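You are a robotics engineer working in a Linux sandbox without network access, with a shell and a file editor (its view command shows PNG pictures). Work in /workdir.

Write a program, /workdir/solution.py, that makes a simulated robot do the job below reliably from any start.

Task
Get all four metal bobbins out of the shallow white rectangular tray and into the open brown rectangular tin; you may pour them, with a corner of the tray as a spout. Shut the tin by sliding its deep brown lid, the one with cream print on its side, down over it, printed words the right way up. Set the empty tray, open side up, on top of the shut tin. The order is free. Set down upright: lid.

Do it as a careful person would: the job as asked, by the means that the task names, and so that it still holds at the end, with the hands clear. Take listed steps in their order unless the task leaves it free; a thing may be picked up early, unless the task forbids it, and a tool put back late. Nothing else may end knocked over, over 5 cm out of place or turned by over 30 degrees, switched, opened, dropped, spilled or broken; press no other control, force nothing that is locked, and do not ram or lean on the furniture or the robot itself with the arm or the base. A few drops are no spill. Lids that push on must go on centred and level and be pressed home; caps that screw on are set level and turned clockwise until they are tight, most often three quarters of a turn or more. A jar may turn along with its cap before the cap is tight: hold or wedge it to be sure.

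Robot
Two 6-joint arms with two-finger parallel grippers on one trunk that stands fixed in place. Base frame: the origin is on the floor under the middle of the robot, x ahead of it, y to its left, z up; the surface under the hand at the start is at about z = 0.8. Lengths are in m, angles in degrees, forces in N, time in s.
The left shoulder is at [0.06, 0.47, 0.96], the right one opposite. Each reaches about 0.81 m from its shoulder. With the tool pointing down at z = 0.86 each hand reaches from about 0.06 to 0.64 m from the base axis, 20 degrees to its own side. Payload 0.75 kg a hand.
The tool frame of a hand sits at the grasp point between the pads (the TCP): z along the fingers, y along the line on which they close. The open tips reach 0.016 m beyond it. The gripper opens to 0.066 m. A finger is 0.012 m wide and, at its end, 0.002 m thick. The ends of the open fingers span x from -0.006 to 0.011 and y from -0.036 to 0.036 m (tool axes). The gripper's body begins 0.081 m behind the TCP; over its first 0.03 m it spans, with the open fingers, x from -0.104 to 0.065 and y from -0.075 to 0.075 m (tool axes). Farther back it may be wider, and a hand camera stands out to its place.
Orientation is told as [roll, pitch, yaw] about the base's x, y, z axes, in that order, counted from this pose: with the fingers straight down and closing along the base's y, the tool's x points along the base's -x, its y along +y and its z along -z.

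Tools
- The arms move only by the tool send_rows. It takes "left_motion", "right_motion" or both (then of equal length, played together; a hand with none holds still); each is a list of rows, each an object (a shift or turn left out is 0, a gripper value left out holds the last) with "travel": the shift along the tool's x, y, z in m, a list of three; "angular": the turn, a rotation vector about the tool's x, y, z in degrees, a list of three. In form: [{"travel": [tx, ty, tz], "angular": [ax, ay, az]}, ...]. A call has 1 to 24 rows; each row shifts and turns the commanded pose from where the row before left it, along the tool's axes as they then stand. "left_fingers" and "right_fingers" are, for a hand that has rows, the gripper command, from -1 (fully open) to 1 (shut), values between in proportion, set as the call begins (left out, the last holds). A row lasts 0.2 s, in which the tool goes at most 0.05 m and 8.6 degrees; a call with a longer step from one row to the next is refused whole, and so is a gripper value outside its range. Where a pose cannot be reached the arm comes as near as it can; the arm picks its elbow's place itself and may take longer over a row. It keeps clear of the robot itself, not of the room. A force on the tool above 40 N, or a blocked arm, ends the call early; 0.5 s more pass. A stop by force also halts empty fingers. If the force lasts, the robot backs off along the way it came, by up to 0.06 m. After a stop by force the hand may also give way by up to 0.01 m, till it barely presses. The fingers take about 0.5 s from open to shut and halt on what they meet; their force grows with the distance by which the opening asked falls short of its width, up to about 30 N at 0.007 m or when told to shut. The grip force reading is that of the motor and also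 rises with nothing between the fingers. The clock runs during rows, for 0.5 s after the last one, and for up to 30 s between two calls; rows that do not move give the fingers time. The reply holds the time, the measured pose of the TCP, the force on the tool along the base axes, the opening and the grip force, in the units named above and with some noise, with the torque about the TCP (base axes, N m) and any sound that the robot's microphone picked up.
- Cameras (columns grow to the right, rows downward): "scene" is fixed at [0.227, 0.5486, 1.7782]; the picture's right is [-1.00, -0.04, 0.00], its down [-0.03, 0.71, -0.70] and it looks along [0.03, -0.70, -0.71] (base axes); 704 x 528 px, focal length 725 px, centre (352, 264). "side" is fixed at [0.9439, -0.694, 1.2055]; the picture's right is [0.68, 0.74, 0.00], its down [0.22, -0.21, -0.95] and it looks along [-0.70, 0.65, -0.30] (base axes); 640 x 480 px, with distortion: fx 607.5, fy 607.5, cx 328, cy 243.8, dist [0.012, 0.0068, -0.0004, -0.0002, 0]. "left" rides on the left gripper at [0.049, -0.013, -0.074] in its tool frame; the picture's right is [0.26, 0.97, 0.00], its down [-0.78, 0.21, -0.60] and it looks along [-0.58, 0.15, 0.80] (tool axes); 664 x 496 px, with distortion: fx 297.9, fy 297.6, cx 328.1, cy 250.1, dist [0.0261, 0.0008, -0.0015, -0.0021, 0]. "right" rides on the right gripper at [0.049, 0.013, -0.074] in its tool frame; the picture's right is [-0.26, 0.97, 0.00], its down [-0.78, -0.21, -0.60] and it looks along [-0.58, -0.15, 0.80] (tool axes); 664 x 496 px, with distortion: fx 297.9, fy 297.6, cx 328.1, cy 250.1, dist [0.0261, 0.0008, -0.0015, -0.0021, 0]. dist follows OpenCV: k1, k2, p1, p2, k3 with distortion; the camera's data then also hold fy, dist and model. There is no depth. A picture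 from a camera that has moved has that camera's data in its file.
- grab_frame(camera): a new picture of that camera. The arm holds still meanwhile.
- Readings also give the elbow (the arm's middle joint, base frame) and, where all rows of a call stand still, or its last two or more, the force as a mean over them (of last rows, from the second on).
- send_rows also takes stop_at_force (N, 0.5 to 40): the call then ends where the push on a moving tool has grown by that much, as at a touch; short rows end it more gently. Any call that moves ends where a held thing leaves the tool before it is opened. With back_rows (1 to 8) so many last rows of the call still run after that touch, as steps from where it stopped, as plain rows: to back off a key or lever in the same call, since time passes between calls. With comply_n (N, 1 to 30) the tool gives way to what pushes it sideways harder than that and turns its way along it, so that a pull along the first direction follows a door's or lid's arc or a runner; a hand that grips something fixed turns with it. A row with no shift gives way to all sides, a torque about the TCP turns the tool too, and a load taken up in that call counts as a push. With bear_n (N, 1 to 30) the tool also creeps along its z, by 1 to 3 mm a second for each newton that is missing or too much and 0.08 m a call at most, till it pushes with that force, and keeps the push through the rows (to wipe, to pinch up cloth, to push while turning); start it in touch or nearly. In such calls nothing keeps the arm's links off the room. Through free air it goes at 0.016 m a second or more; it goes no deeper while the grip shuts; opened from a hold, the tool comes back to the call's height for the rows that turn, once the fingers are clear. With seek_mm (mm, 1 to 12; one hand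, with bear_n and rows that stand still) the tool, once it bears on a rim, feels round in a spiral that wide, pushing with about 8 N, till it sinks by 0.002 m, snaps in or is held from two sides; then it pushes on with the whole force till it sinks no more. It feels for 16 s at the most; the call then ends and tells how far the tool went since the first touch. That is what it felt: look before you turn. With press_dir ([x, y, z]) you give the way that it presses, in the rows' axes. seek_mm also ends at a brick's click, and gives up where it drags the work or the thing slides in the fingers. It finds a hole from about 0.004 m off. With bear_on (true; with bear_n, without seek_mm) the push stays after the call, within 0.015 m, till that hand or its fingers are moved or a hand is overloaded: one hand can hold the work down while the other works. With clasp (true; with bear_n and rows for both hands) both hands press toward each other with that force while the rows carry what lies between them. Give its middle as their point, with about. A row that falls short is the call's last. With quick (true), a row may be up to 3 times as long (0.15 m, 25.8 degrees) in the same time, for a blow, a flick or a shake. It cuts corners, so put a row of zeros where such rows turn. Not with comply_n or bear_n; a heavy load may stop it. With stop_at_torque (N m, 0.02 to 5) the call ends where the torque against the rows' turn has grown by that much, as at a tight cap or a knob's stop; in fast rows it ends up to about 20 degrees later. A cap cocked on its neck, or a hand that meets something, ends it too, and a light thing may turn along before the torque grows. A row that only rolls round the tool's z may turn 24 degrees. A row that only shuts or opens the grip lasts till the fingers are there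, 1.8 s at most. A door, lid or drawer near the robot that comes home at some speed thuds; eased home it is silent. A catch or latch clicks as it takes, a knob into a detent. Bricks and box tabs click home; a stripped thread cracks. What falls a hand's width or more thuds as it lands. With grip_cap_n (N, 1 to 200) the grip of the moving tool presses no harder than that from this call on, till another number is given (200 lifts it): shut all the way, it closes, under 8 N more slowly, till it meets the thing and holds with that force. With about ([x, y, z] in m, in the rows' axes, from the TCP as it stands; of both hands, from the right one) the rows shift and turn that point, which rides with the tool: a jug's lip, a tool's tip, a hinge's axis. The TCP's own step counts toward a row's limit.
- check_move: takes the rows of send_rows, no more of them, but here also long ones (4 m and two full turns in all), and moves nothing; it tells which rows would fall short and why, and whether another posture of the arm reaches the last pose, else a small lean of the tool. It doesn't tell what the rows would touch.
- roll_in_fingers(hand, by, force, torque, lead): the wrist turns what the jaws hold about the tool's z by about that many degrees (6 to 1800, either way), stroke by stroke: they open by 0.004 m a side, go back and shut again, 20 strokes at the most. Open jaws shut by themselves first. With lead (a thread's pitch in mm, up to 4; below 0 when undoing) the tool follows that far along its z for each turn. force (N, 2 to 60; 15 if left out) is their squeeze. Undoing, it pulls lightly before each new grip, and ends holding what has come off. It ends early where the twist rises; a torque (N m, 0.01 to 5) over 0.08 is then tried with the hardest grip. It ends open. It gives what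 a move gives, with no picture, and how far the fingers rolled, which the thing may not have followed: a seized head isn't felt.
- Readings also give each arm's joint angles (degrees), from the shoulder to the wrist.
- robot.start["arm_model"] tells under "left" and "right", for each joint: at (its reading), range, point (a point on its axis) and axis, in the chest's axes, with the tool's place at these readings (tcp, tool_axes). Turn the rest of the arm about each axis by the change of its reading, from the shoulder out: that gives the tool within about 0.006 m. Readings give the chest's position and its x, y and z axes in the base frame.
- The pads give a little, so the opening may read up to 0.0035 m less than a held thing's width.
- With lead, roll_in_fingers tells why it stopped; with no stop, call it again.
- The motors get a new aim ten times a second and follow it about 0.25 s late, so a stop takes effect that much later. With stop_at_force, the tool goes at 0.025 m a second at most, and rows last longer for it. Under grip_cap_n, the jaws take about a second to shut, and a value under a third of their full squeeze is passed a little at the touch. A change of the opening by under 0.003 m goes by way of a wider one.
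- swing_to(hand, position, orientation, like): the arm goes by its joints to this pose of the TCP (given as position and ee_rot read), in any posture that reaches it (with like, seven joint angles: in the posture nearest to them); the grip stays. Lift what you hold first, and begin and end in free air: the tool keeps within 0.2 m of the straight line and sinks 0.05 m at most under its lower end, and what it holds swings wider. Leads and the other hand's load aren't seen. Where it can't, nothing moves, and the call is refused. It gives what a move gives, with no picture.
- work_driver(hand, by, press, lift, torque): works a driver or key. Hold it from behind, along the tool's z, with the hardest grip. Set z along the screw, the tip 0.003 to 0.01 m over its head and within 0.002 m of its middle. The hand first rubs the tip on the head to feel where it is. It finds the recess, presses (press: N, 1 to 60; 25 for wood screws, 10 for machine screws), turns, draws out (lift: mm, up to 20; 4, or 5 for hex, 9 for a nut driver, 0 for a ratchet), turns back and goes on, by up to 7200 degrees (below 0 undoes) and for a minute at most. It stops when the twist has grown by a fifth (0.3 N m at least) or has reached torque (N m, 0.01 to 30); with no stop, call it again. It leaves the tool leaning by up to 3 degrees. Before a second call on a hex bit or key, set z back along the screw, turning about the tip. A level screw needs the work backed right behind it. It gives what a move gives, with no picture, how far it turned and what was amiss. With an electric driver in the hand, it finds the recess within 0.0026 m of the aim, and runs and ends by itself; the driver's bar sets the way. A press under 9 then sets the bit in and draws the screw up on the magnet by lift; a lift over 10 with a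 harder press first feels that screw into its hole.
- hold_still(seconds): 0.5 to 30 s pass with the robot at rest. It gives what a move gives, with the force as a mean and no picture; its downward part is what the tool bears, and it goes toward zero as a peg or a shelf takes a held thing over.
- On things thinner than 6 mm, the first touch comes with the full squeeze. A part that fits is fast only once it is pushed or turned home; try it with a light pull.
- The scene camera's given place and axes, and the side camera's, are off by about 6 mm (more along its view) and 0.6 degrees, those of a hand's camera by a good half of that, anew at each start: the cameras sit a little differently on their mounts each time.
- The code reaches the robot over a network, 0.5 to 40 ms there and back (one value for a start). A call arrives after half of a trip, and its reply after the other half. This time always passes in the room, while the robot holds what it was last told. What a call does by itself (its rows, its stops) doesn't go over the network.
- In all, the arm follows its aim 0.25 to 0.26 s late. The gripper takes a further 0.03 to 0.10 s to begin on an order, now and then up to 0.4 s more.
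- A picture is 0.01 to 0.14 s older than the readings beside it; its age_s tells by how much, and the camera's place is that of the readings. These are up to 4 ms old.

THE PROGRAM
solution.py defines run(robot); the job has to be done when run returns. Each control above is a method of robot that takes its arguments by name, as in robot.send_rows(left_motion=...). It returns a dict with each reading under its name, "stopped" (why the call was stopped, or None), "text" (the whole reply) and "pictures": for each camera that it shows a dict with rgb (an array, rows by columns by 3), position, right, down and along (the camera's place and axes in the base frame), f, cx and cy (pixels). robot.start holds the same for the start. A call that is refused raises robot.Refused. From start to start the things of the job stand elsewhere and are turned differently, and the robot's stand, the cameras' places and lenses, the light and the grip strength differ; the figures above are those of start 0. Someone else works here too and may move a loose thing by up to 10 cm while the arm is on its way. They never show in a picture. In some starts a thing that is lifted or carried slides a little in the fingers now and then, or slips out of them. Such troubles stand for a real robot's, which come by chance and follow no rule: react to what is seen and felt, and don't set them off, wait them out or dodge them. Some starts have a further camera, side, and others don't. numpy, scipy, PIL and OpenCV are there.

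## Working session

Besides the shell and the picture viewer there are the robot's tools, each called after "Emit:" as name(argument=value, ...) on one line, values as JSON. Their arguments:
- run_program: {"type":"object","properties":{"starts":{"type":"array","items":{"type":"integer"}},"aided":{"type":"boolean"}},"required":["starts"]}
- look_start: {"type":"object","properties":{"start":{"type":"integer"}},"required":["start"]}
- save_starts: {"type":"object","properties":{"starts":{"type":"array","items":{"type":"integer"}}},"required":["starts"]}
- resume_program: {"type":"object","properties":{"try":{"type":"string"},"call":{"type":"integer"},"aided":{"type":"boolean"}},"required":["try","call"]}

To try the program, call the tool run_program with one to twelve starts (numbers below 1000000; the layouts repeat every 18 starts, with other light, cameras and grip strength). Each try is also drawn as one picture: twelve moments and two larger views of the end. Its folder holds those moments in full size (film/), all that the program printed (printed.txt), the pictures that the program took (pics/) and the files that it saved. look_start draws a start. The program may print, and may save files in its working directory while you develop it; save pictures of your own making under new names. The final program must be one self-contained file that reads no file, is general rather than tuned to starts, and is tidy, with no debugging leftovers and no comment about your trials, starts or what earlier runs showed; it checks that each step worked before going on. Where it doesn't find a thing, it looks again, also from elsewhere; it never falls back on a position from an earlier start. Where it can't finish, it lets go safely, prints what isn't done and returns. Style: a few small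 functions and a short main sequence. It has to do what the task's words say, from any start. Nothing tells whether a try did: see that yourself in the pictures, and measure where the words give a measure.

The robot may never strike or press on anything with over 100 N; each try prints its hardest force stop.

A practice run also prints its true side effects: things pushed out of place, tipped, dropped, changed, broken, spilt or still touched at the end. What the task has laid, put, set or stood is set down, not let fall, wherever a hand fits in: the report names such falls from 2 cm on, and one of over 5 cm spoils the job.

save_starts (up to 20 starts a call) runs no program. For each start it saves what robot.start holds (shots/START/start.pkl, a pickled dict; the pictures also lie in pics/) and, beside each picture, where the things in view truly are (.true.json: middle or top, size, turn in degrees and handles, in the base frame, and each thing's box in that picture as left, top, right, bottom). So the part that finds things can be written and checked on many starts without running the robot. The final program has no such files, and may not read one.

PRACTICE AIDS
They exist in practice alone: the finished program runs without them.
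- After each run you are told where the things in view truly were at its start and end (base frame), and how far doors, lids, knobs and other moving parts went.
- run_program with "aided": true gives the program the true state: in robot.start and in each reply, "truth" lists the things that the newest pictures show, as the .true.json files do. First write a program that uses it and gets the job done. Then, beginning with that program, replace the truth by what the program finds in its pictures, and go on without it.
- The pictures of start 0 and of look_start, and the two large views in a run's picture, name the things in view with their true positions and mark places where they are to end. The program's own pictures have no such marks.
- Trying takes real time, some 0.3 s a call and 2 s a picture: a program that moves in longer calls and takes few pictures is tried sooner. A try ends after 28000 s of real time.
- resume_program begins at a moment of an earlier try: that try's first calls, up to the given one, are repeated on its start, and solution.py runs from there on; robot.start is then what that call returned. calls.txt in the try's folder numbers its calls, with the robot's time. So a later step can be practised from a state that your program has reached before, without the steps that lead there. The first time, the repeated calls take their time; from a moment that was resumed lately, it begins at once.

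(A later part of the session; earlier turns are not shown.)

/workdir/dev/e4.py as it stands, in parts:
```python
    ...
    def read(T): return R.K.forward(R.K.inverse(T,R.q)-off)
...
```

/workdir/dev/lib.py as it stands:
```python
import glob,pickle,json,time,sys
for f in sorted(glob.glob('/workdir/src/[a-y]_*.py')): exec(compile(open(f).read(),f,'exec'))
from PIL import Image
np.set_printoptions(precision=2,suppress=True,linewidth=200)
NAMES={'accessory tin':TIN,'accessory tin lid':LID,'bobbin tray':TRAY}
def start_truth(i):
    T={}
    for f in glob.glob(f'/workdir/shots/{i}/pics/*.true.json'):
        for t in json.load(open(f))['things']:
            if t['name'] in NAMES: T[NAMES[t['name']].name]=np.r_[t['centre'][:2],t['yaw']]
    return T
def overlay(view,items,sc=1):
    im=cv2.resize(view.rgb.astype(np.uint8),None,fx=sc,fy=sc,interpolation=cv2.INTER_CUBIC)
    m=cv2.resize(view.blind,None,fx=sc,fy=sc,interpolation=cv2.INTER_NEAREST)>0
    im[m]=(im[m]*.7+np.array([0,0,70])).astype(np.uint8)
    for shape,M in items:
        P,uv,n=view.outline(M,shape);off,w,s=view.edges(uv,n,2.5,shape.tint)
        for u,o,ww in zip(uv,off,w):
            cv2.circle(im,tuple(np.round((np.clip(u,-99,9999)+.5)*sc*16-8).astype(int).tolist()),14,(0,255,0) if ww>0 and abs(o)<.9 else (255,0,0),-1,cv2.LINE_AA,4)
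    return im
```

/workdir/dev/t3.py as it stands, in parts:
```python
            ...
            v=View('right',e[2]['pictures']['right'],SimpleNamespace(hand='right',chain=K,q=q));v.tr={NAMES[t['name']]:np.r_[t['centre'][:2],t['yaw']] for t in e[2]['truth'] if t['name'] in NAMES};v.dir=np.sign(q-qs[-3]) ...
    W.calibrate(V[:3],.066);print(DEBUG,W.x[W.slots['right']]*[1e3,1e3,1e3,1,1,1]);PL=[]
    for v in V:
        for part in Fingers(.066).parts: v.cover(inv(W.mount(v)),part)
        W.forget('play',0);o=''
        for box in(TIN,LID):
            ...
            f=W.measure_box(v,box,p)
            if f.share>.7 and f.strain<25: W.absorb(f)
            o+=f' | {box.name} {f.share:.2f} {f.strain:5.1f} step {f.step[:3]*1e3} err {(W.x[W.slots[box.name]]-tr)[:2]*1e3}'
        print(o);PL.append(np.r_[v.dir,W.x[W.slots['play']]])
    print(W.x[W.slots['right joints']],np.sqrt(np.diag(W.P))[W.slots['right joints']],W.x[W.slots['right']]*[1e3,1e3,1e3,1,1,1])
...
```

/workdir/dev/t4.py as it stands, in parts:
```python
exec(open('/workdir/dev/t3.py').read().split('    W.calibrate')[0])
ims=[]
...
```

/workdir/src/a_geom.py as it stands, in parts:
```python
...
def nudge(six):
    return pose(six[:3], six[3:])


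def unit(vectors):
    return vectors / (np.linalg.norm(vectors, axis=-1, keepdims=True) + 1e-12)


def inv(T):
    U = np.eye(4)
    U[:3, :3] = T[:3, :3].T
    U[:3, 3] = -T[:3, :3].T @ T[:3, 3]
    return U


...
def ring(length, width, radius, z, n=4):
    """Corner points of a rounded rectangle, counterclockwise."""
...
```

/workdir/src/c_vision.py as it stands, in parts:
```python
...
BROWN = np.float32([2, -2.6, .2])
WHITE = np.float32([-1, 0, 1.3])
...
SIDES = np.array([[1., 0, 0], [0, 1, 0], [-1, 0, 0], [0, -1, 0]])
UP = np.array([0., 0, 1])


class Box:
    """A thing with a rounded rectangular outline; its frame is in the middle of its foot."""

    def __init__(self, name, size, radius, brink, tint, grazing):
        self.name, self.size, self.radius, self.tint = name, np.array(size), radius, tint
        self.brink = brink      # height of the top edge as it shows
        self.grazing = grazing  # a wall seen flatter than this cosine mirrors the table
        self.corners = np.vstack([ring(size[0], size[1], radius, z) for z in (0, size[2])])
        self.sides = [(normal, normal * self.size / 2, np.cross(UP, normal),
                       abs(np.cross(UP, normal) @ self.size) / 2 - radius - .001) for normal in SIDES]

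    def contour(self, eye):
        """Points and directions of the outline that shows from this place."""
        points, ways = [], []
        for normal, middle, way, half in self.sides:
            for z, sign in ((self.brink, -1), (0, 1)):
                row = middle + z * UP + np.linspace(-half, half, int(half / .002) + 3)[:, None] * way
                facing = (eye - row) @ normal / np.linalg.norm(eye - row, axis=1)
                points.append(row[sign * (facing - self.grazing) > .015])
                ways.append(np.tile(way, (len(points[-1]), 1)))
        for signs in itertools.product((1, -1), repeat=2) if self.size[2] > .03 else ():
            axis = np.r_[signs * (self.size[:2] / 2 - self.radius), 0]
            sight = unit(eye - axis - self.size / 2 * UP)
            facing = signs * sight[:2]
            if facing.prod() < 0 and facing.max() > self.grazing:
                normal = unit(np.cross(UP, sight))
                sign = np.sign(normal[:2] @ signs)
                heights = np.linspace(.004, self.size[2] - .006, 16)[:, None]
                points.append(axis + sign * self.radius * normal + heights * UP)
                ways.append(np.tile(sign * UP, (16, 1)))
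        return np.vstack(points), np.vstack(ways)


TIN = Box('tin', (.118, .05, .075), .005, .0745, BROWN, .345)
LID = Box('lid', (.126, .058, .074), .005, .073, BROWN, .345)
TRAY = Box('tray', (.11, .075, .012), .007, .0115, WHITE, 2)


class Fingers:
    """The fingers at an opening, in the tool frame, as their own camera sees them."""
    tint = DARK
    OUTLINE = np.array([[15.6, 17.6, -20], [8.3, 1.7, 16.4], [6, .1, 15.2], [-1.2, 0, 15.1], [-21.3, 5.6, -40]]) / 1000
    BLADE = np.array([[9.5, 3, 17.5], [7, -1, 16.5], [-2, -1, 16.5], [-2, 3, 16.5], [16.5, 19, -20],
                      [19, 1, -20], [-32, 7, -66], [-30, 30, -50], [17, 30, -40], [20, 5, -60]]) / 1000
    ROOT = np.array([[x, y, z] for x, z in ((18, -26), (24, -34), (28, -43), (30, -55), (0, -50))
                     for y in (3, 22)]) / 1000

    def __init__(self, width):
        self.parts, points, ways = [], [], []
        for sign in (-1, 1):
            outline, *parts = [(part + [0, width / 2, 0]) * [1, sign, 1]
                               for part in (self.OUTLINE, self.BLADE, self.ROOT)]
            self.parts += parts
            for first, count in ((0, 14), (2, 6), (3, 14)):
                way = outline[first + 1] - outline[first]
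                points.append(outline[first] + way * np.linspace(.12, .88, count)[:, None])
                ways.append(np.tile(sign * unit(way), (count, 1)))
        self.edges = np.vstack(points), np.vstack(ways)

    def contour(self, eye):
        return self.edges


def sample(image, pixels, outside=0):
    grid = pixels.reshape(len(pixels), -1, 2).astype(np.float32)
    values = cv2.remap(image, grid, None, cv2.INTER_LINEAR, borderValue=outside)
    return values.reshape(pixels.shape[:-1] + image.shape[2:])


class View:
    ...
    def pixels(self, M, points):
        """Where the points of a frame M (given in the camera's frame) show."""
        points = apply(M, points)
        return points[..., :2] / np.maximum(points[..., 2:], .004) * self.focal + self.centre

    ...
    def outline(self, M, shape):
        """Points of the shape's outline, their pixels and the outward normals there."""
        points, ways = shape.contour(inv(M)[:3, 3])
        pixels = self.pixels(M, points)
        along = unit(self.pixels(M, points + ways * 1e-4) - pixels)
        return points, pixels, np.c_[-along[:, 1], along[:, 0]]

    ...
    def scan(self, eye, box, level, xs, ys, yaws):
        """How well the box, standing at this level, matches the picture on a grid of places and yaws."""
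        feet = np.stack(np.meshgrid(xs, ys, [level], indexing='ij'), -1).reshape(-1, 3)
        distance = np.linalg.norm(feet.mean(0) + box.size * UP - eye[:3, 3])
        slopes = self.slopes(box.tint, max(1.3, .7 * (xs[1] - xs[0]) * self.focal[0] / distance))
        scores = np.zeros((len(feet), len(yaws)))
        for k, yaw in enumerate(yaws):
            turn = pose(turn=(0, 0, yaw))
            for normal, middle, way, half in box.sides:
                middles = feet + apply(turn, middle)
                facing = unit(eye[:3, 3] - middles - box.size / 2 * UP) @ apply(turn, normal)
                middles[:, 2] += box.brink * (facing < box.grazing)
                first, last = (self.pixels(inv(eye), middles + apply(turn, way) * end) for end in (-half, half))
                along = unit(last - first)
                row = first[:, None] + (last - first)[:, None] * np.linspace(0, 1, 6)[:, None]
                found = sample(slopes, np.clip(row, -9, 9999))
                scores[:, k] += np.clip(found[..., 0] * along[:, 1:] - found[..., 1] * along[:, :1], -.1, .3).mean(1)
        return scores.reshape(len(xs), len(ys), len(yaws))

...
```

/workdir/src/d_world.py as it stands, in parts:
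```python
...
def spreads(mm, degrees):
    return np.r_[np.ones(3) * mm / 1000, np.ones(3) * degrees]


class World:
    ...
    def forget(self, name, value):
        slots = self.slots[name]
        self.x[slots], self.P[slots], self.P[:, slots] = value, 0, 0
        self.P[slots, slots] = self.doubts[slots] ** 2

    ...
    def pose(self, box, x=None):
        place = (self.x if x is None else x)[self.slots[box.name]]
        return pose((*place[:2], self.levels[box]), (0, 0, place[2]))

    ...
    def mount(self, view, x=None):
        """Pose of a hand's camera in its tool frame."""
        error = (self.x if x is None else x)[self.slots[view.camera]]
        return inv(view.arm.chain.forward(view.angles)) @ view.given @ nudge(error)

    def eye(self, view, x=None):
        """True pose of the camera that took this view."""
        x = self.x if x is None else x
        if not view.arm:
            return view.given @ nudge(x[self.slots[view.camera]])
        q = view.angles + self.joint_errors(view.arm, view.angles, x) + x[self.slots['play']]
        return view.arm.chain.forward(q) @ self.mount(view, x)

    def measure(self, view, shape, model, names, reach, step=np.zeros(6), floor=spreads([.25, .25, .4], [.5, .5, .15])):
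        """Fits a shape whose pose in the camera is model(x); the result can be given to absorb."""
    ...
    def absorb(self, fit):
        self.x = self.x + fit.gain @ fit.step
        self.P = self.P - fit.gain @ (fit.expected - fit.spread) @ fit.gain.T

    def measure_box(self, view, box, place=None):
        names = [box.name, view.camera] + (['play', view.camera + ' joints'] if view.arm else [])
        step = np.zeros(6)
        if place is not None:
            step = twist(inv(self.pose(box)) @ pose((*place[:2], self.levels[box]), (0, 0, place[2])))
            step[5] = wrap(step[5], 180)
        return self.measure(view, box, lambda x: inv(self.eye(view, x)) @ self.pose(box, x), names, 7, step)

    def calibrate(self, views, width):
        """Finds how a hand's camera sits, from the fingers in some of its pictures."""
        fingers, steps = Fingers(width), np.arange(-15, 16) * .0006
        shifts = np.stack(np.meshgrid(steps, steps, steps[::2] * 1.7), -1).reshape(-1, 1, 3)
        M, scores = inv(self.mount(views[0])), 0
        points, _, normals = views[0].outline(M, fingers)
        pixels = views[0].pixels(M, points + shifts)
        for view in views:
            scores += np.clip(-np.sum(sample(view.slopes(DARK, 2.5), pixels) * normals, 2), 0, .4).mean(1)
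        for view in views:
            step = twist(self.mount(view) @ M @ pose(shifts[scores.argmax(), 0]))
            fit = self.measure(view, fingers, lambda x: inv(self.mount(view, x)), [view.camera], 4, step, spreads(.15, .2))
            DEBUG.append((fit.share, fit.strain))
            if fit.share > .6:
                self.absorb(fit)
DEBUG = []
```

View /tmp/m.png

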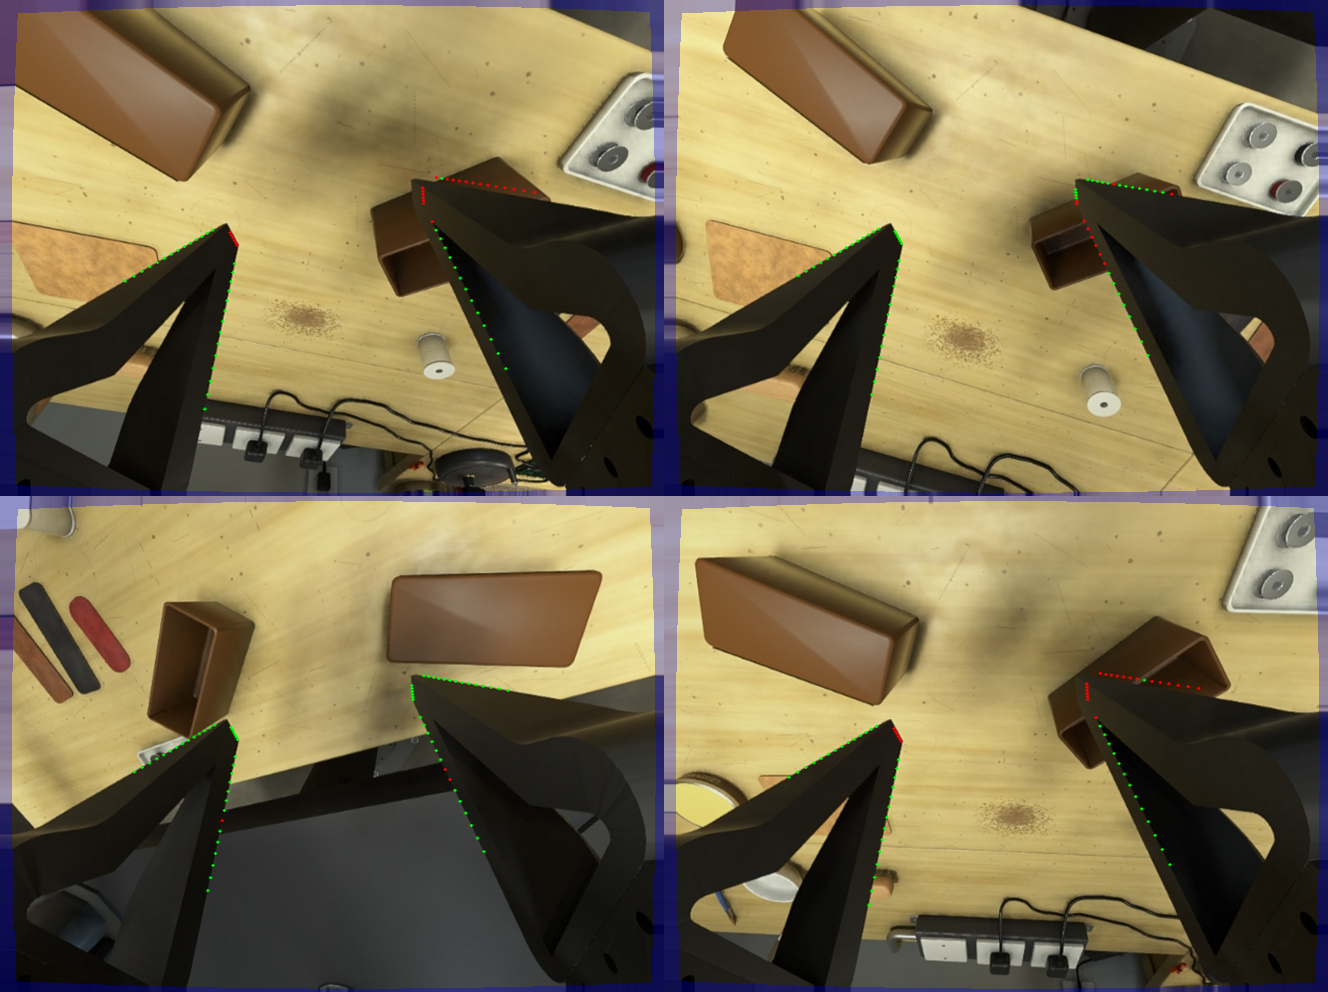

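```bash
cd /workdir && python3 - <<'E'
p='/workdir/src/d_world.py';s=open(p).read()
s=s[:s.index("    def calibrate")]+'''    def calibrate(self, view, fingers):
        """Finds how a hand's camera sits from the fingers in its picture, if they show clearly."""
        steps = np.arange(-15, 16) * .0006
        shifts = np.stack(np.meshgrid(steps, steps, steps[::2] * 1.7), -1).reshape(-1, 1, 3)
        M = inv(self.mount(view))
        points, _, normals = view.outline(M, fingers)
        slopes = sample(view.slopes(DARK, 2.5), view.pixels(M, points + shifts))
        shift = shifts[np.clip(-np.sum(slopes * normals, 2), 0, .4).mean(1).argmax(), 0]
        fit = self.measure(view, fingers, lambda x: inv(self.mount(view, x)), [view.camera], 4,
                           np.r_[shift, 0, 0, 0], spreads(.15, .2))
        if fit.share > .82:
            self.absorb(fit)
        return fit.share > .82
'''
open(p,'w').write(s)
p='/workdir/dev/t3.py';s=open(p).read()
s=s.replace("W.calibrate(V[:3],.066);print(DEBUG,","next(v for v in V if W.calibrate(v,Fingers(.066)));print(").replace("    next(v","    W.calibrate;next(v")
open(p,'w').write(s)
E
python3 dev/t3.py runs/003_start12 runs/003_start4 | cut -c1-180
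```

```text
[ 2.68 -3.03 -6.43  0.08 -0.05 -0.18]
 | tin 0.44   0.3 step [-0.7  -3.43 -5.4 ] err [ -4. -15.] | lid 0.82   0.0 step [ 0.55 -2.42  0.16] err [2.12 1.17]
 | tin 0.22   0.1 step [-1.29  5.46 -1.83] err [ -4. -15.] | lid 0.81   0.1 step [-1.17 -0.19  0.04] err [2.17 2.33]
 | tin 0.22   1.0 step [-4.31 -8.54 -2.65] err [ -4. -15.] | lid 0.68   0.7 step [-2.66  1.55  3.35] err [2.17 2.33]
 | tin 0.07   0.4 step [-5.75 13.65  0.11] err [ -4. -15.] | lid 0.88   1.4 step [-0.21  3.47  7.12] err [-4.07  5.92]
 | tin 0.31   0.4 step [15.35  1.01  0.  ] err [ -4. -15.] | lid 0.89   2.8 step [-3.36 -3.14 -3.48] err [2.69 6.35]
 | tin 0.41   3.9 step [-0.63 -2.12 -0.09] err [ -4. -15.] | lid 0.54   1.2 step [ 0.54  0.89 -1.35] err [2.69 6.35]
 | tin 0.62   4.3 step [  5.77 -19.98   0.36] err [ -4. -15.] | lid 0.70   1.2 step [ 1.41  0.96 -0.44] err [2.64 6.3 ]
 | tin 0.94   7.7 step [  5.52 -20.55  -3.45] err [-3.36  7.68] | lid 0.38   0.2 step [-0.37  0.66  0.09] err [3.24 6.73]
 | tin 1.00   1.0 step [ 0.49  0.66 -2.1 ] err [-3.06  8.96] | lid 1.00   3.5 step [-2.16 -1.58  1.06] err [1.93 6.43]
 | tin 0.99   1.5 step [-1.07 -1.76 -0.43] err [-3.89 10.28] | lid 0.79   2.2 step [-1.26 -0.2   0.14] err [-0.12  5.88]
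 | tin 0.96   1.6 step [-1.02  0.16 -1.72] err [-4.53 10.36] | lid 0.59   0.1 step [ 0.2  -0.17  0.07] err [-0.59  6.11]
 | tin 0.87   0.5 step [-0.97  0.92 -0.98] err [-4.79 10.23] | lid 0.53   2.6 step [ 1.4  -0.71 -0.71] err [-0.68  6.11]
 | tin 0.94   5.8 step [-3.4   1.13  0.48] err [-4.6   8.45] | lid 0.54   4.0 step [ 1.37  0.46 -1.61] err [-0.91  5.45]
 | tin 0.64   1.3 step [-0.48  1.98 -1.54] err [-4.6   8.45] | lid 0.55   0.2 step [-0.11 -0.64  0.12] err [-0.91  5.45]
 | tin 0.98   0.6 step [-0.81 -0.18  0.36] err [-4.68  7.98] | lid 0.92   0.4 step [-0.41 -0.09  0.21] err [-1.24  4.93]
 | tin 0.60   3.0 step [-2.85  1.73 -0.94] err [-4.66  7.91] | lid 0.84   0.6 step [-1.32 -0.37  0.45] err [-1.16  4.96]
 | tin 0.53   3.2 step [-2.78  1.53 -0.85] err [-4.51  7.96] | lid 0.79   0.4 step [-1.14 -0.26  0.35] err [-1.18  4.95]
 | tin 0.96   2.6 step [-1.67 -1.12  1.18] err [-4.74  7.45] | lid 0.68   1.6 step [ 0.2   0.08 -1.17] err [-0.77  4.56]
 | tin 0.87   0.5 step [-1.07  0.62 -0.52] err [-4.9   7.46] | lid 0.71   1.3 step [ 0.6   0.48 -0.72] err [-0.93  4.5 ]
 | tin 0.65   0.2 step [-0.68  0.26 -0.28] err [-4.63  6.91] | lid 0.96   3.7 step [2.09 0.01 1.52] err [0.12 5.15]
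 | tin 0.99   2.0 step [-1.11  1.03 -1.48] err [-4.04  7.65] | lid 0.55   0.4 step [ 0.06  0.51 -0.3 ] err [0.41 5.19]
 | tin 0.77   2.0 step [-1.49  0.94 -1.22] err [-3.74  7.53] | lid 0.59   0.2 step [-0.03  0.39 -0.14] err [0.51 5.19]
 | tin 1.00   1.8 step [-1.2   0.46 -1.16] err [-3.72  7.54] | lid 0.66   0.3 step [-0.16  0.44 -0.08] err [0.69 5.2 ]
 | tin 0.79   1.0 step [-0.75  1.66 -1.42] err [-3.53  7.63] | lid 0.44   0.0 step [-0.06  0.08  0.16] err [0.83 5.31]
 | tin 0.69   1.5 step [ 1.37  1.82 -0.96] err [-3.53  7.63] | lid 0.82   0.1 step [0.   0.02 0.27] err [0.76 5.35]
 | tin 0.71   1.7 step [-1.11  2.34 -1.49] err [-3.09  7.51] | lid 0.59   1.6 step [ 1.03 -0.04 -1.  ] err [0.83 5.36]
 | tin 0.67   1.0 step [-0.56  1.98 -1.13] err [-3.09  7.51] | lid 0.58   0.3 step [0.31 0.57 0.09] err [0.83 5.36]
 | tin 0.97   1.2 step [ 0.56 -0.1  -0.77] err [-3.22  7.71] | lid 0.83   2.0 step [-0.62 -1.09  0.37] err [0.74 5.39]
[-0.03  0.26 -0.33  1.28 -0.21 -2.3   0.01 -0.22] [0.58 0.31 0.45 0.16 0.21 0.67 0.41 0.98] [ 2.57 -2.87 -6.47  0.17 -0.03 -0.22]
play sd [0.01 0.04 0.06 0.08 0.06 0.03] corr with dir [ 0.   -0.   -0.02 -0.02  0.03 -0.01]
[-0.14  2.74  0.15 -0.11 -0.05 -0.28]
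 | tin 0.98   0.5 step [ 1.39  0.81 -1.3 ] err [-3.07  9.25] | lid 0.77   0.3 step [ 2.32 -0.08  1.68] err [-10.79   8.86]
 | tin 1.00   0.3 step [0.61 0.11 0.08] err [-2.98 10.74] | lid 0.76   0.3 step [-0.22  0.17  0.21] err [-11.15   8.52]
 | tin 0.93   0.5 step [0.43 1.2  1.24] err [-1.7  10.52] | lid 0.59   0.7 step [ 0.28 -0.34 -0.24] err [-10.44   8.6 ]
 | tin 0.99   3.7 step [-2.67  0.39 -2.88] err [-2.57  9.99] | lid 0.63   1.6 step [-0.09 -0.8   0.18] err [-12.32   8.16]
 | tin 0.91   0.9 step [-1.43  1.07 -0.53] err [-2.46  9.74] | lid 0.86   1.0 step [-0.54 -0.46  0.47] err [-10.85   8.01]
 | tin 0.41   0.2 step [0.11 0.87 0.2 ] err [-2.31  9.95] | lid 0.87   2.6 step [-0.37  2.13 -1.73] err [-8.95  7.14]
 | tin 0.58   4.2 step [-3.1  -2.8  -1.31] err [-1.65  9.44] | lid 0.88   1.5 step [ 0.4   0.59 -1.39] err [-7.81  6.47]
 | tin 0.98   1.4 step [ 1.7  -1.09  0.35] err [-1.46  8.52] | lid 0.80   0.6 step [-0.2   0.12  0.69] err [-7.41  6.23]
 | tin 0.67   2.0 step [-2.42  1.86 -1.73] err [-1.7   8.83] | lid 0.78   1.2 step [-0.89  1.41  0.82] err [-7.83  6.29]
 | tin 1.00   3.7 step [-3.41  1.23 -2.03] err [-1.46  8.91] | lid 0.68   2.1 step [-0.11 -0.91 -0.14] err [-8.12  6.45]
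 | tin 0.69   0.9 step [-1.27  1.04 -1.01] err [-1.46  8.91] | lid 0.97   0.4 step [0.79 0.11 0.24] err [-8.15  6.42]
 | tin 0.66   1.0 step [-1.65  0.51 -1.43] err [-1.36  8.84] | lid 0.85   0.7 step [1.23 0.46 0.01] err [-8.41  6.33]
 | tin 0.99   5.6 step [-2.52 -1.95 -4.14] err [-0.11  8.21] | lid 0.59   1.1 step [ 0.41 -0.43 -0.04] err [-8.97  6.1 ]
 | tin 0.86   2.9 step [-2.3  -2.05 -3.01] err [0.79 8.32] | lid 0.75   0.4 step [ 0.52 -0.14 -0.44] err [-8.38  6.23]
 | tin 0.98   0.2 step [-0.7  -0.29 -0.84] err [0.73 8.27] | lid 0.74   0.6 step [ 0.18 -0.38 -0.27] err [-8.12  6.29]
 | tin 0.96   4.1 step [2.98 2.93 3.25] err [1.44 8.3 ] | lid 0.51   0.8 step [-0.27 -0.36  0.47] err [-6.55  6.25]
 | tin 0.97   2.1 step [2.36 1.63 2.01] err [1.79 8.29] | lid 0.47   0.9 step [-0.28 -0.4   0.47] err [-5.82  6.15]
 | tin 0.84   2.3 step [-1.82 -0.18 -0.44] err [1.39 8.04] | lid 0.73   1.8 step [ 0.19 -0.87 -1.05] err [-5.78  5.71]
 | tin 0.98   2.4 step [-1.46 -1.03 -2.63] err [1.35 7.79] | lid 0.62   1.2 step [ 0.17 -0.57 -0.62] err [-6.07  5.79]
 | tin 0.96   1.7 step [-1.03 -0.86 -2.18] err [1.35 7.83] | lid 0.55   1.3 step [ 0.14 -0.61 -0.63] err [-6.31  5.84]
 | tin 0.03   0.1 step [-0.37 -0.27 -0.72] err [1.35 7.83] | lid 0.66   1.0 step [0.03 0.36 0.81] err [-6.31  5.84]
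 | tin 1.00   3.9 step [-0.12 -2.34 -2.97] err [1.93 6.7 ] | lid 0.74   0.3 step [-0.27  0.01  0.58] err [-7.26  4.78]
 | tin 0.22   0.1 step [-0.57 -0.2  -0.65] err [2.02 6.58] | lid 0.69   0.7 step [ 0.41  1.02 -0.35] err [-7.26  4.78]
 | tin 1.00   1.2 step [0.94 1.4  1.61] err [2.19 6.47] | lid 0.42   4.6 step [ 0.15 -1.26 -1.07] err [-7.13  4.67]
 | tin 0.71   1.1 step [ 0.48 -0.95 -0.53] err [2.47 6.32] | lid 0.50   2.0 step [ 0.51  0.89 -0.45] err [-7.39  4.58]
 | tin 0.89   6.4 step [-1.34 -3.16 -0.41] err [2.61 6.31] | lid 0.38   9.1 step [ 1.02 -1.44 -1.82] err [-7.37  4.7 ]
 | tin 0.98   6.0 step [-1.57 -3.16 -0.74] err [2.64 6.34] | lid 0.27   7.9 step [ 0.97 -1.43 -1.64] err [-7.4   4.84]
 | tin 0.98   2.5 step [-1.88 -0.99 -2.71] err [2.54 6.42] | lid 0.51   0.7 step [ 0.06 -0.5  -0.39] err [-7.43  4.9 ]
[ 0.06 -0.32  0.44 -0.69 -0.3   1.12 -0.56  0.33] [0.58 0.29 0.44 0.15 0.22 0.56 0.29 0.94] [-0.8   3.32 -0.12  0.29  0.27 -0.19]
play sd [0.02 0.06 0.08 0.12 0.1  0.04] corr with dir [ 0.    0.01 -0.03 -0.01  0.01 -0.02]
```

```bash
cd /workdir && cat > dev/t5.py <<'E'
src=open('/workdir/dev/t3.py').read().replace("print(o);","v.fits=F;").replace("W.forget('play',0);o=''","W.forget('play',0);o='';F=[]").replace("            if f.share>.7","            F.append((box,inv(W.eye(v))@W.pose(box)@nudge(f.step),f.share))\n            if f.share>.7")
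exec(src)
ims=[]
for k in (2,6,9,12,15,25):
    ims.append(overlay(V[k],[f[:2] for f in V[k].fits])[:380])
Image.fromarray(np.vstack([np.hstack(ims[:2]),np.hstack(ims[2:4]),np.hstack(ims[4:])])).save('/tmp/m.png')
E
python3 dev/t5.py runs/003_start4
```

```text
[-0.14  2.74  0.15 -0.11 -0.05 -0.28]
[ 0.06 -0.32  0.44 -0.69 -0.3   1.12 -0.56  0.33] [0.58 0.29 0.44 0.15 0.22 0.56 0.29 0.94] [-0.8   3.32 -0.12  0.29  0.27 -0.19]
play sd [0.02 0.06 0.08 0.12 0.1  0.04] corr with dir [ 0.    0.01 -0.03 -0.01  0.01 -0.02]
```

View /tmp/m.png

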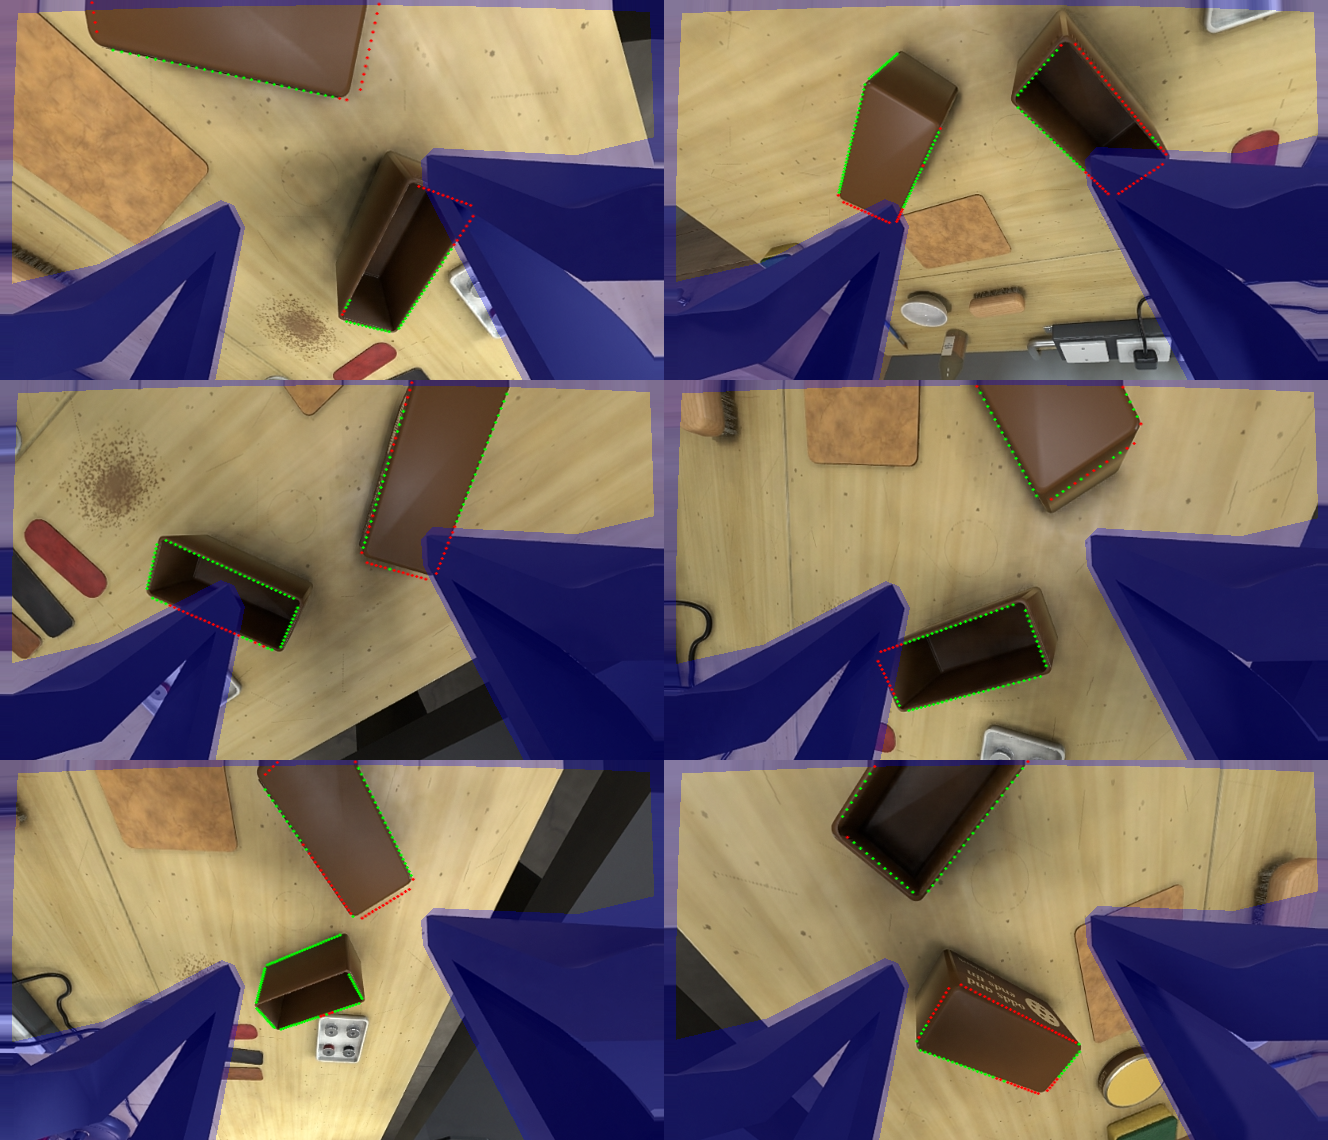

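```bash
cd /workdir && python3 - <<'E'
p='/workdir/src/c_vision.py';s=open(p).read()
a=s.index("class Box:");b=s.index("class Fingers:")
s=s[:a]+'''class Box:
    """A thing with a rounded rectangular outline; its frame is in the middle of its foot.

    Each of its lines is (inset, height, low, high): it shows while the cosine between its
    side's normal and the line of sight lies between low and high.
    """

    def __init__(self, name, size, radius, tint, lines):
        self.name, self.size, self.radius, self.tint, self.lines = name, np.array(size), radius, tint, lines
        self.corners = np.vstack([ring(size[0], size[1], radius, z) for z in (0, size[2])])
        self.sides = [(normal, normal * self.size / 2, np.cross(UP, normal),
                       abs(np.cross(UP, normal) @ self.size) / 2 - radius - .001) for normal in SIDES]

    def contour(self, eye):
        """Points and directions of the outline that shows from this place."""
        points, ways = [], []
        for (normal, middle, way, half), (inset, z, low, high) in itertools.product(self.sides, self.lines):
            row = middle - inset * normal + z * UP + np.linspace(-half, half, int(half / .002) + 3)[:, None] * way
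            facing = unit(eye - row) @ normal
            points.append(row[(facing > low) & (facing < high)])
            ways.append(np.tile(way, (len(points[-1]), 1)))
        for signs in itertools.product((1, -1), repeat=2) if self.size[2] > .03 else ():
            axis = np.r_[signs * (self.size[:2] / 2 - self.radius), 0]
            sight = unit(eye - axis - self.size / 2 * UP)
            facing = signs * sight[:2]
            if facing.prod() < 0 and facing.max() > MIRROR:
                normal = unit(np.cross(UP, sight))
                sign = np.sign(normal[:2] @ signs)
                heights = np.linspace(.004, self.size[2] - .006, 16)[:, None]
                points.append(axis + sign * self.radius * normal + heights * UP)
                ways.append(np.tile(sign * UP, (16, 1)))
        return np.vstack(points), np.vstack(ways)


TIN = Box('tin', (.118, .05, .075), .005, BROWN, [(0, .0745, -1, .03), (.003, .0745, .03, 1), (0, 0, MIRROR, 1)])
LID = Box('lid', (.126, .058, .074), .005, BROWN, [(0, .073, -1, .12), (0, 0, MIRROR, 1)])
TRAY = Box('tray', (.11, .075, .012), .007, WHITE, [(0, .0115, -1, 1)])


'''+s[b:]
s=s.replace("UP = np.array([0., 0, 1])\n","UP = np.array([0., 0, 1])\nMIRROR = .36  # a glossy wall seen flatter than this cosine mirrors the table\n")
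s=s.replace("middles[:, 2] += box.brink * (facing < box.grazing)","middles[:, 2] += box.size[2] * ((facing < MIRROR) | (box is TRAY))")
open(p,'w').write(s)
p='/workdir/src/d_world.py';s=open(p).read()
s=s.replace("""        return self.measure(view, box, lambda x: inv(self.eye(view, x)) @ self.pose(box, x), names, 7, step)""",
"""        reach = max(5, .005 * view.focal[0] / (self.eye(view)[2, 3] - self.levels[box] - box.size[2]))
        return self.measure(view, box, lambda x: inv(self.eye(view, x)) @ self.pose(box, x), names, reach, step)""")
open(p,'w').write(s)
E
sed -i 's/f.share>.7 and/f.share>.8 and/' dev/t3.py; sed -i 's/f.share>.7/f.share>.8/g' dev/t5.py; python3 dev/t3.py runs/003_start12 runs/003_start4 | cut -c1-180
```

```text
[ 2.68 -3.03 -6.43  0.08 -0.05 -0.18]
 | tin 0.27   0.1 step [ 2.01 -0.85 -3.54] err [ -4. -15.] | lid 0.81   0.1 step [-0.1  -2.4   0.16] err [1.94 0.09]
 | tin 0.24   0.1 step [ 1.96 -0.51 -3.28] err [ -4. -15.] | lid 0.85   0.1 step [-0.74 -0.19  0.01] err [2.36 2.27]
 | tin 0.20   0.8 step [-3.9  -6.7  -2.21] err [ -4. -15.] | lid 0.97   0.5 step [-1.52  1.52  3.93] err [1.17 5.62]
 | tin 0.20   1.2 step [  4.42 -10.05   0.76] err [ -4. -15.] | lid 1.00   1.0 step [-0.57  0.74  1.23] err [-2.97  4.1 ]
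 | tin 0.13   1.1 step [13.24  9.73 -0.58] err [ -4. -15.] | lid 0.89   1.4 step [-3.01 -2.09 -2.07] err [1.08 4.03]
 | tin 0.98   4.6 step [ -0.2  -15.84   1.63] err [ 0.26 -0.85] | lid 0.75   1.0 step [-0.94  0.47 -0.95] err [1.32 3.74]
 | tin 0.95   0.7 step [ 3.1  -0.42  0.62] err [-1.86  0.64] | lid 0.70   1.6 step [0.43 1.81 1.  ] err [1.47 3.61]
 | tin 1.00   2.4 step [-0.14 -2.09 -1.18] err [-2.69  0.57] | lid 0.46   1.6 step [-0.46  1.5   0.45] err [-0.36  2.74]
 | tin 0.95   0.2 step [-0.38  0.33 -0.49] err [-2.82  0.73] | lid 1.00   1.2 step [-1.5   0.09  0.31] err [-2.07  1.78]
 | tin 1.00   0.5 step [ 0.26 -0.5  -0.55] err [-2.2   0.66] | lid 0.77   1.3 step [-0.98  0.09 -0.01] err [-2.28  1.99]
 | tin 0.78   0.4 step [-0.15 -0.3  -0.55] err [-2.2   0.66] | lid 0.59   0.2 step [-0.65  0.11  0.3 ] err [-2.28  1.99]
 | tin 0.70   0.0 step [-0.29  0.19 -0.28] err [-2.2   0.66] | lid 0.55   0.1 step [ 0.68 -0.06  0.09] err [-2.28  1.99]
 | tin 0.92   1.2 step [ 0.14 -1.1  -0.66] err [-2.1   0.51] | lid 1.00   1.6 step [-0.94  0.1   0.91] err [-3.09  1.8 ]
 | tin 0.60   0.5 step [-0.73  0.79 -0.67] err [-2.02  1.25] | lid 0.62   0.1 step [-0.08 -0.11  0.02] err [-3.09  1.8 ]
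 | tin 0.92   0.1 step [-0.17  0.11 -0.34] err [-2.11  1.23] | lid 0.93   0.3 step [-0.44 -0.14  0.18] err [-3.29  1.34]
 | tin 0.79   0.4 step [0.35 0.43 0.24] err [-2.05  0.94] | lid 0.98   0.4 step [-1.14 -0.24  0.36] err [-3.26  1.34]
 | tin 0.69   0.1 step [0.38 0.25 0.05] err [-1.87  0.93] | lid 1.00   0.2 step [-0.86 -0.13  0.23] err [-3.3   1.32]
 | tin 0.98   2.0 step [ 0.58 -1.16  0.59] err [-1.57  1.  ] | lid 1.00   2.0 step [-0.67 -0.52 -0.15] err [-3.22  0.68]
 | tin 0.82   0.3 step [-0.26 -0.1  -0.14] err [-2.1   0.86] | lid 1.00   0.0 step [-0.03 -0.11  0.1 ] err [-3.38  0.69]
 | tin 0.83   0.3 step [-0.07  1.06 -0.47] err [-2.21  0.79] | lid 0.52   0.7 step [ 0.7 -0.1 -0.4] err [-3.42  0.65]
 | tin 0.92   0.5 step [ 0.16 -0.04 -0.77] err [-2.12  0.67] | lid 1.00   0.1 step [-0.   -0.23  0.12] err [-3.53  0.56]
 | tin 0.65   0.3 step [ 0.01 -0.11 -0.44] err [-2.05  0.71] | lid 0.97   0.0 step [ 0.02 -0.11  0.05] err [-3.52  0.56]
 | tin 0.97   0.5 step [-0.23 -0.13 -0.78] err [-1.89  0.63] | lid 1.00   0.0 step [-0.   -0.17  0.08] err [-3.56  0.49]
 | tin 0.89   0.3 step [-0.74  0.57 -0.55] err [-1.7   0.66] | lid 0.48   0.1 step [-0.13  0.15  0.21] err [-3.48  0.53]
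 | tin 0.93   0.2 step [-0.76  0.03  0.11] err [-1.65  0.72] | lid 0.99   0.6 step [ 0.59  0.26 -0.16] err [-3.43  0.78]
 | tin 0.84   0.2 step [-0.39  0.29  0.07] err [-1.83  0.77] | lid 0.67   0.3 step [ 0.38 -0.07 -0.24] err [-3.39  0.79]
 | tin 0.89   0.2 step [-0.4   0.19  0.11] err [-1.96  0.82] | lid 0.61   0.3 step [ 0.44 -0.06 -0.41] err [-3.31  0.81]
 | tin 1.00   0.5 step [-0.26 -0.02 -0.13] err [-1.86  0.69] | lid 0.79   0.2 step [-0.01  0.28  0.1 ] err [-3.24  0.69]
[-0.02 -0.1   0.33  0.98 -0.09 -0.99  0.48 -0.26] [0.59 0.3  0.43 0.16 0.19 0.66 0.35 0.98] [ 2.57 -2.89 -6.61  0.14  0.03 -0.17]
play sd [0.   0.02 0.02 0.02 0.05 0.02] corr with dir [-0.    0.   -0.   -0.01  0.    0.  ]
[-0.14  2.74  0.15 -0.11 -0.05 -0.28]
 | tin 1.00   0.8 step [-2.37  0.71  5.5 ] err [ 0.95 -1.5 ] | lid 1.00   0.5 step [-2.15 -0.04 -2.23] err [-1.39 -2.99]
 | tin 0.98   0.1 step [-0.06  0.54  0.46] err [ 2.3  -5.07] | lid 1.00   0.1 step [-0.28 -0.   -0.08] err [-0.44 -3.53]
 | tin 0.97   0.1 step [ 0.05 -0.35 -0.36] err [ 2.25 -5.24] | lid 0.85   1.7 step [-0.6  -0.01 -0.65] err [-0.5  -5.03]
 | tin 1.00   0.4 step [1.24 0.46 0.81] err [ 3.34 -6.26] | lid 0.87   0.1 step [-0.1   0.06  0.03] err [ 0. -5.]
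 | tin 1.00   0.2 step [ 0.02 -0.34  0.4 ] err [ 3.34 -6.32] | lid 1.00   0.1 step [0.21 0.18 0.24] err [ 0.42 -5.01]
 | tin 0.78   0.2 step [0.19 0.69 0.52] err [ 3.48 -6.31] | lid 0.89   0.2 step [-0.38  0.14 -0.31] err [ 0.65 -4.95]
 | tin 0.81   0.3 step [0.29 0.81 0.6 ] err [ 3.52 -6.21] | lid 0.99   0.6 step [-0.58  0.27 -0.36] err [ 0.83 -4.94]
 | tin 0.98   0.4 step [-0.76 -0.47 -0.27] err [ 3.57 -6.15] | lid 0.98   0.1 step [ 0.08 -0.06 -0.29] err [ 0.51 -5.06]
 | tin 0.98   0.4 step [ 1.17 -0.45  0.84] err [ 3.32 -6.23] | lid 0.73   0.3 step [-0.05 -0.12 -0.26] err [ 0.54 -5.09]
 | tin 0.88   0.2 step [0.47 0.66 0.73] err [ 3.19 -6.27] | lid 0.84   0.8 step [-0.52 -0.1   0.49] err [ 0.4  -5.14]
 | tin 0.97   0.1 step [ 0.42 -0.3   0.31] err [ 3.26 -6.26] | lid 0.86   0.3 step [0.25 0.12 0.28] err [ 0.36 -5.07]
 | tin 1.00   0.1 step [ 0.29 -0.29  0.27] err [ 3.33 -6.26] | lid 0.97   0.4 step [0.34 0.15 0.28] err [ 0.19 -5.02]
 | tin 1.00   1.2 step [0.58 1.45 1.08] err [ 2.82 -6.12] | lid 0.48   0.1 step [ 0.09 -0.04 -0.26] err [ 0.19 -4.9 ]
 | tin 0.96   0.8 step [0.06 1.34 0.53] err [ 2.45 -6.18] | lid 0.85   1.3 step [ 0.61 -0.05  0.07] err [-1.12 -4.96]
 | tin 0.99   0.1 step [-0.27  0.29 -0.34] err [ 2.29 -6.3 ] | lid 1.00   1.1 step [-0.67 -0.07  0.02] err [-0.78 -4.98]
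 | tin 0.95   1.8 step [-0.32 -0.44 -1.71] err [ 2.13 -6.02] | lid 1.00   2.7 step [-1.13  0.08  0.53] err [-0.71 -5.42]
 | tin 0.96   1.6 step [-0.35 -0.51 -1.66] err [ 1.64 -6.34] | lid 0.97   3.0 step [-1.17  0.1   0.46] err [-0.77 -5.87]
 | tin 0.96   0.3 step [0.32 0.72 0.5 ] err [ 1.24 -6.75] | lid 0.74   0.6 step [ 0.49 -0.2  -0.34] err [-0.82 -5.85]
 | tin 1.00   0.6 step [-0.13  0.6   0.85] err [ 1.22 -6.7 ] | lid 1.00   0.1 step [ 0.04 -0.13 -0.14] err [-0.73 -5.83]
 | tin 0.98   0.4 step [0.24 0.53 0.88] err [ 1.2  -6.73] | lid 0.96   0.0 step [ 0.02 -0.07 -0.07] err [-0.7  -5.82]
 | tin 0.78   2.5 step [-1.65  0.83 -0.2 ] err [ 1.2  -6.75] | lid 1.00   2.5 step [ 1.09  1.27 -0.58] err [-1.11 -5.13]
 | tin 0.99   0.8 step [-0.85  0.48 -0.04] err [ 1.14 -5.79] | lid 1.00   0.5 step [ 0.37  0.02 -0.4 ] err [-0.64 -4.72]
 | tin 0.80   0.5 step [-0.25  0.6   0.24] err [ 1.07 -5.68] | lid 0.81   0.4 step [ 0.14  0.01 -0.68] err [-0.64 -4.79]
 | tin 0.95   0.5 step [-0.25 -0.93 -0.43] err [ 0.92 -5.8 ] | lid 0.97   0.7 step [-0.56 -0.11  0.04] err [-0.85 -4.95]
 | tin 0.76   0.1 step [0.1  0.38 0.15] err [ 0.9  -5.88] | lid 0.96   0.2 step [ 0.52 -0.27 -0.19] err [-0.86 -4.95]
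 | tin 0.89   0.2 step [-0.08  0.23  0.41] err [ 0.85 -5.9 ] | lid 1.00   0.2 step [ 0.3   0.13 -0.32] err [-0.82 -5.01]
 | tin 1.00   0.3 step [0.16 0.4  0.68] err [ 0.87 -5.94] | lid 1.00   0.1 step [ 0.19  0.2  -0.11] err [-0.78 -5.01]
 | tin 1.00   0.1 step [0.2  0.22 0.53] err [ 0.88 -5.95] | lid 0.97   0.0 step [-0.01  0.04  0.03] err [-0.77 -4.99]
[ 0.09  0.19  0.35 -2.12  0.48 -0.2  -0.08  0.27] [0.58 0.24 0.37 0.11 0.17 0.47 0.23 0.78] [ 0.03  2.46  0.3  -0.21 -0.1  -0.26]
play sd [0.01 0.03 0.03 0.07 0.03 0.03] corr with dir [-0.   -0.    0.01  0.03 -0.01 -0.01]
```

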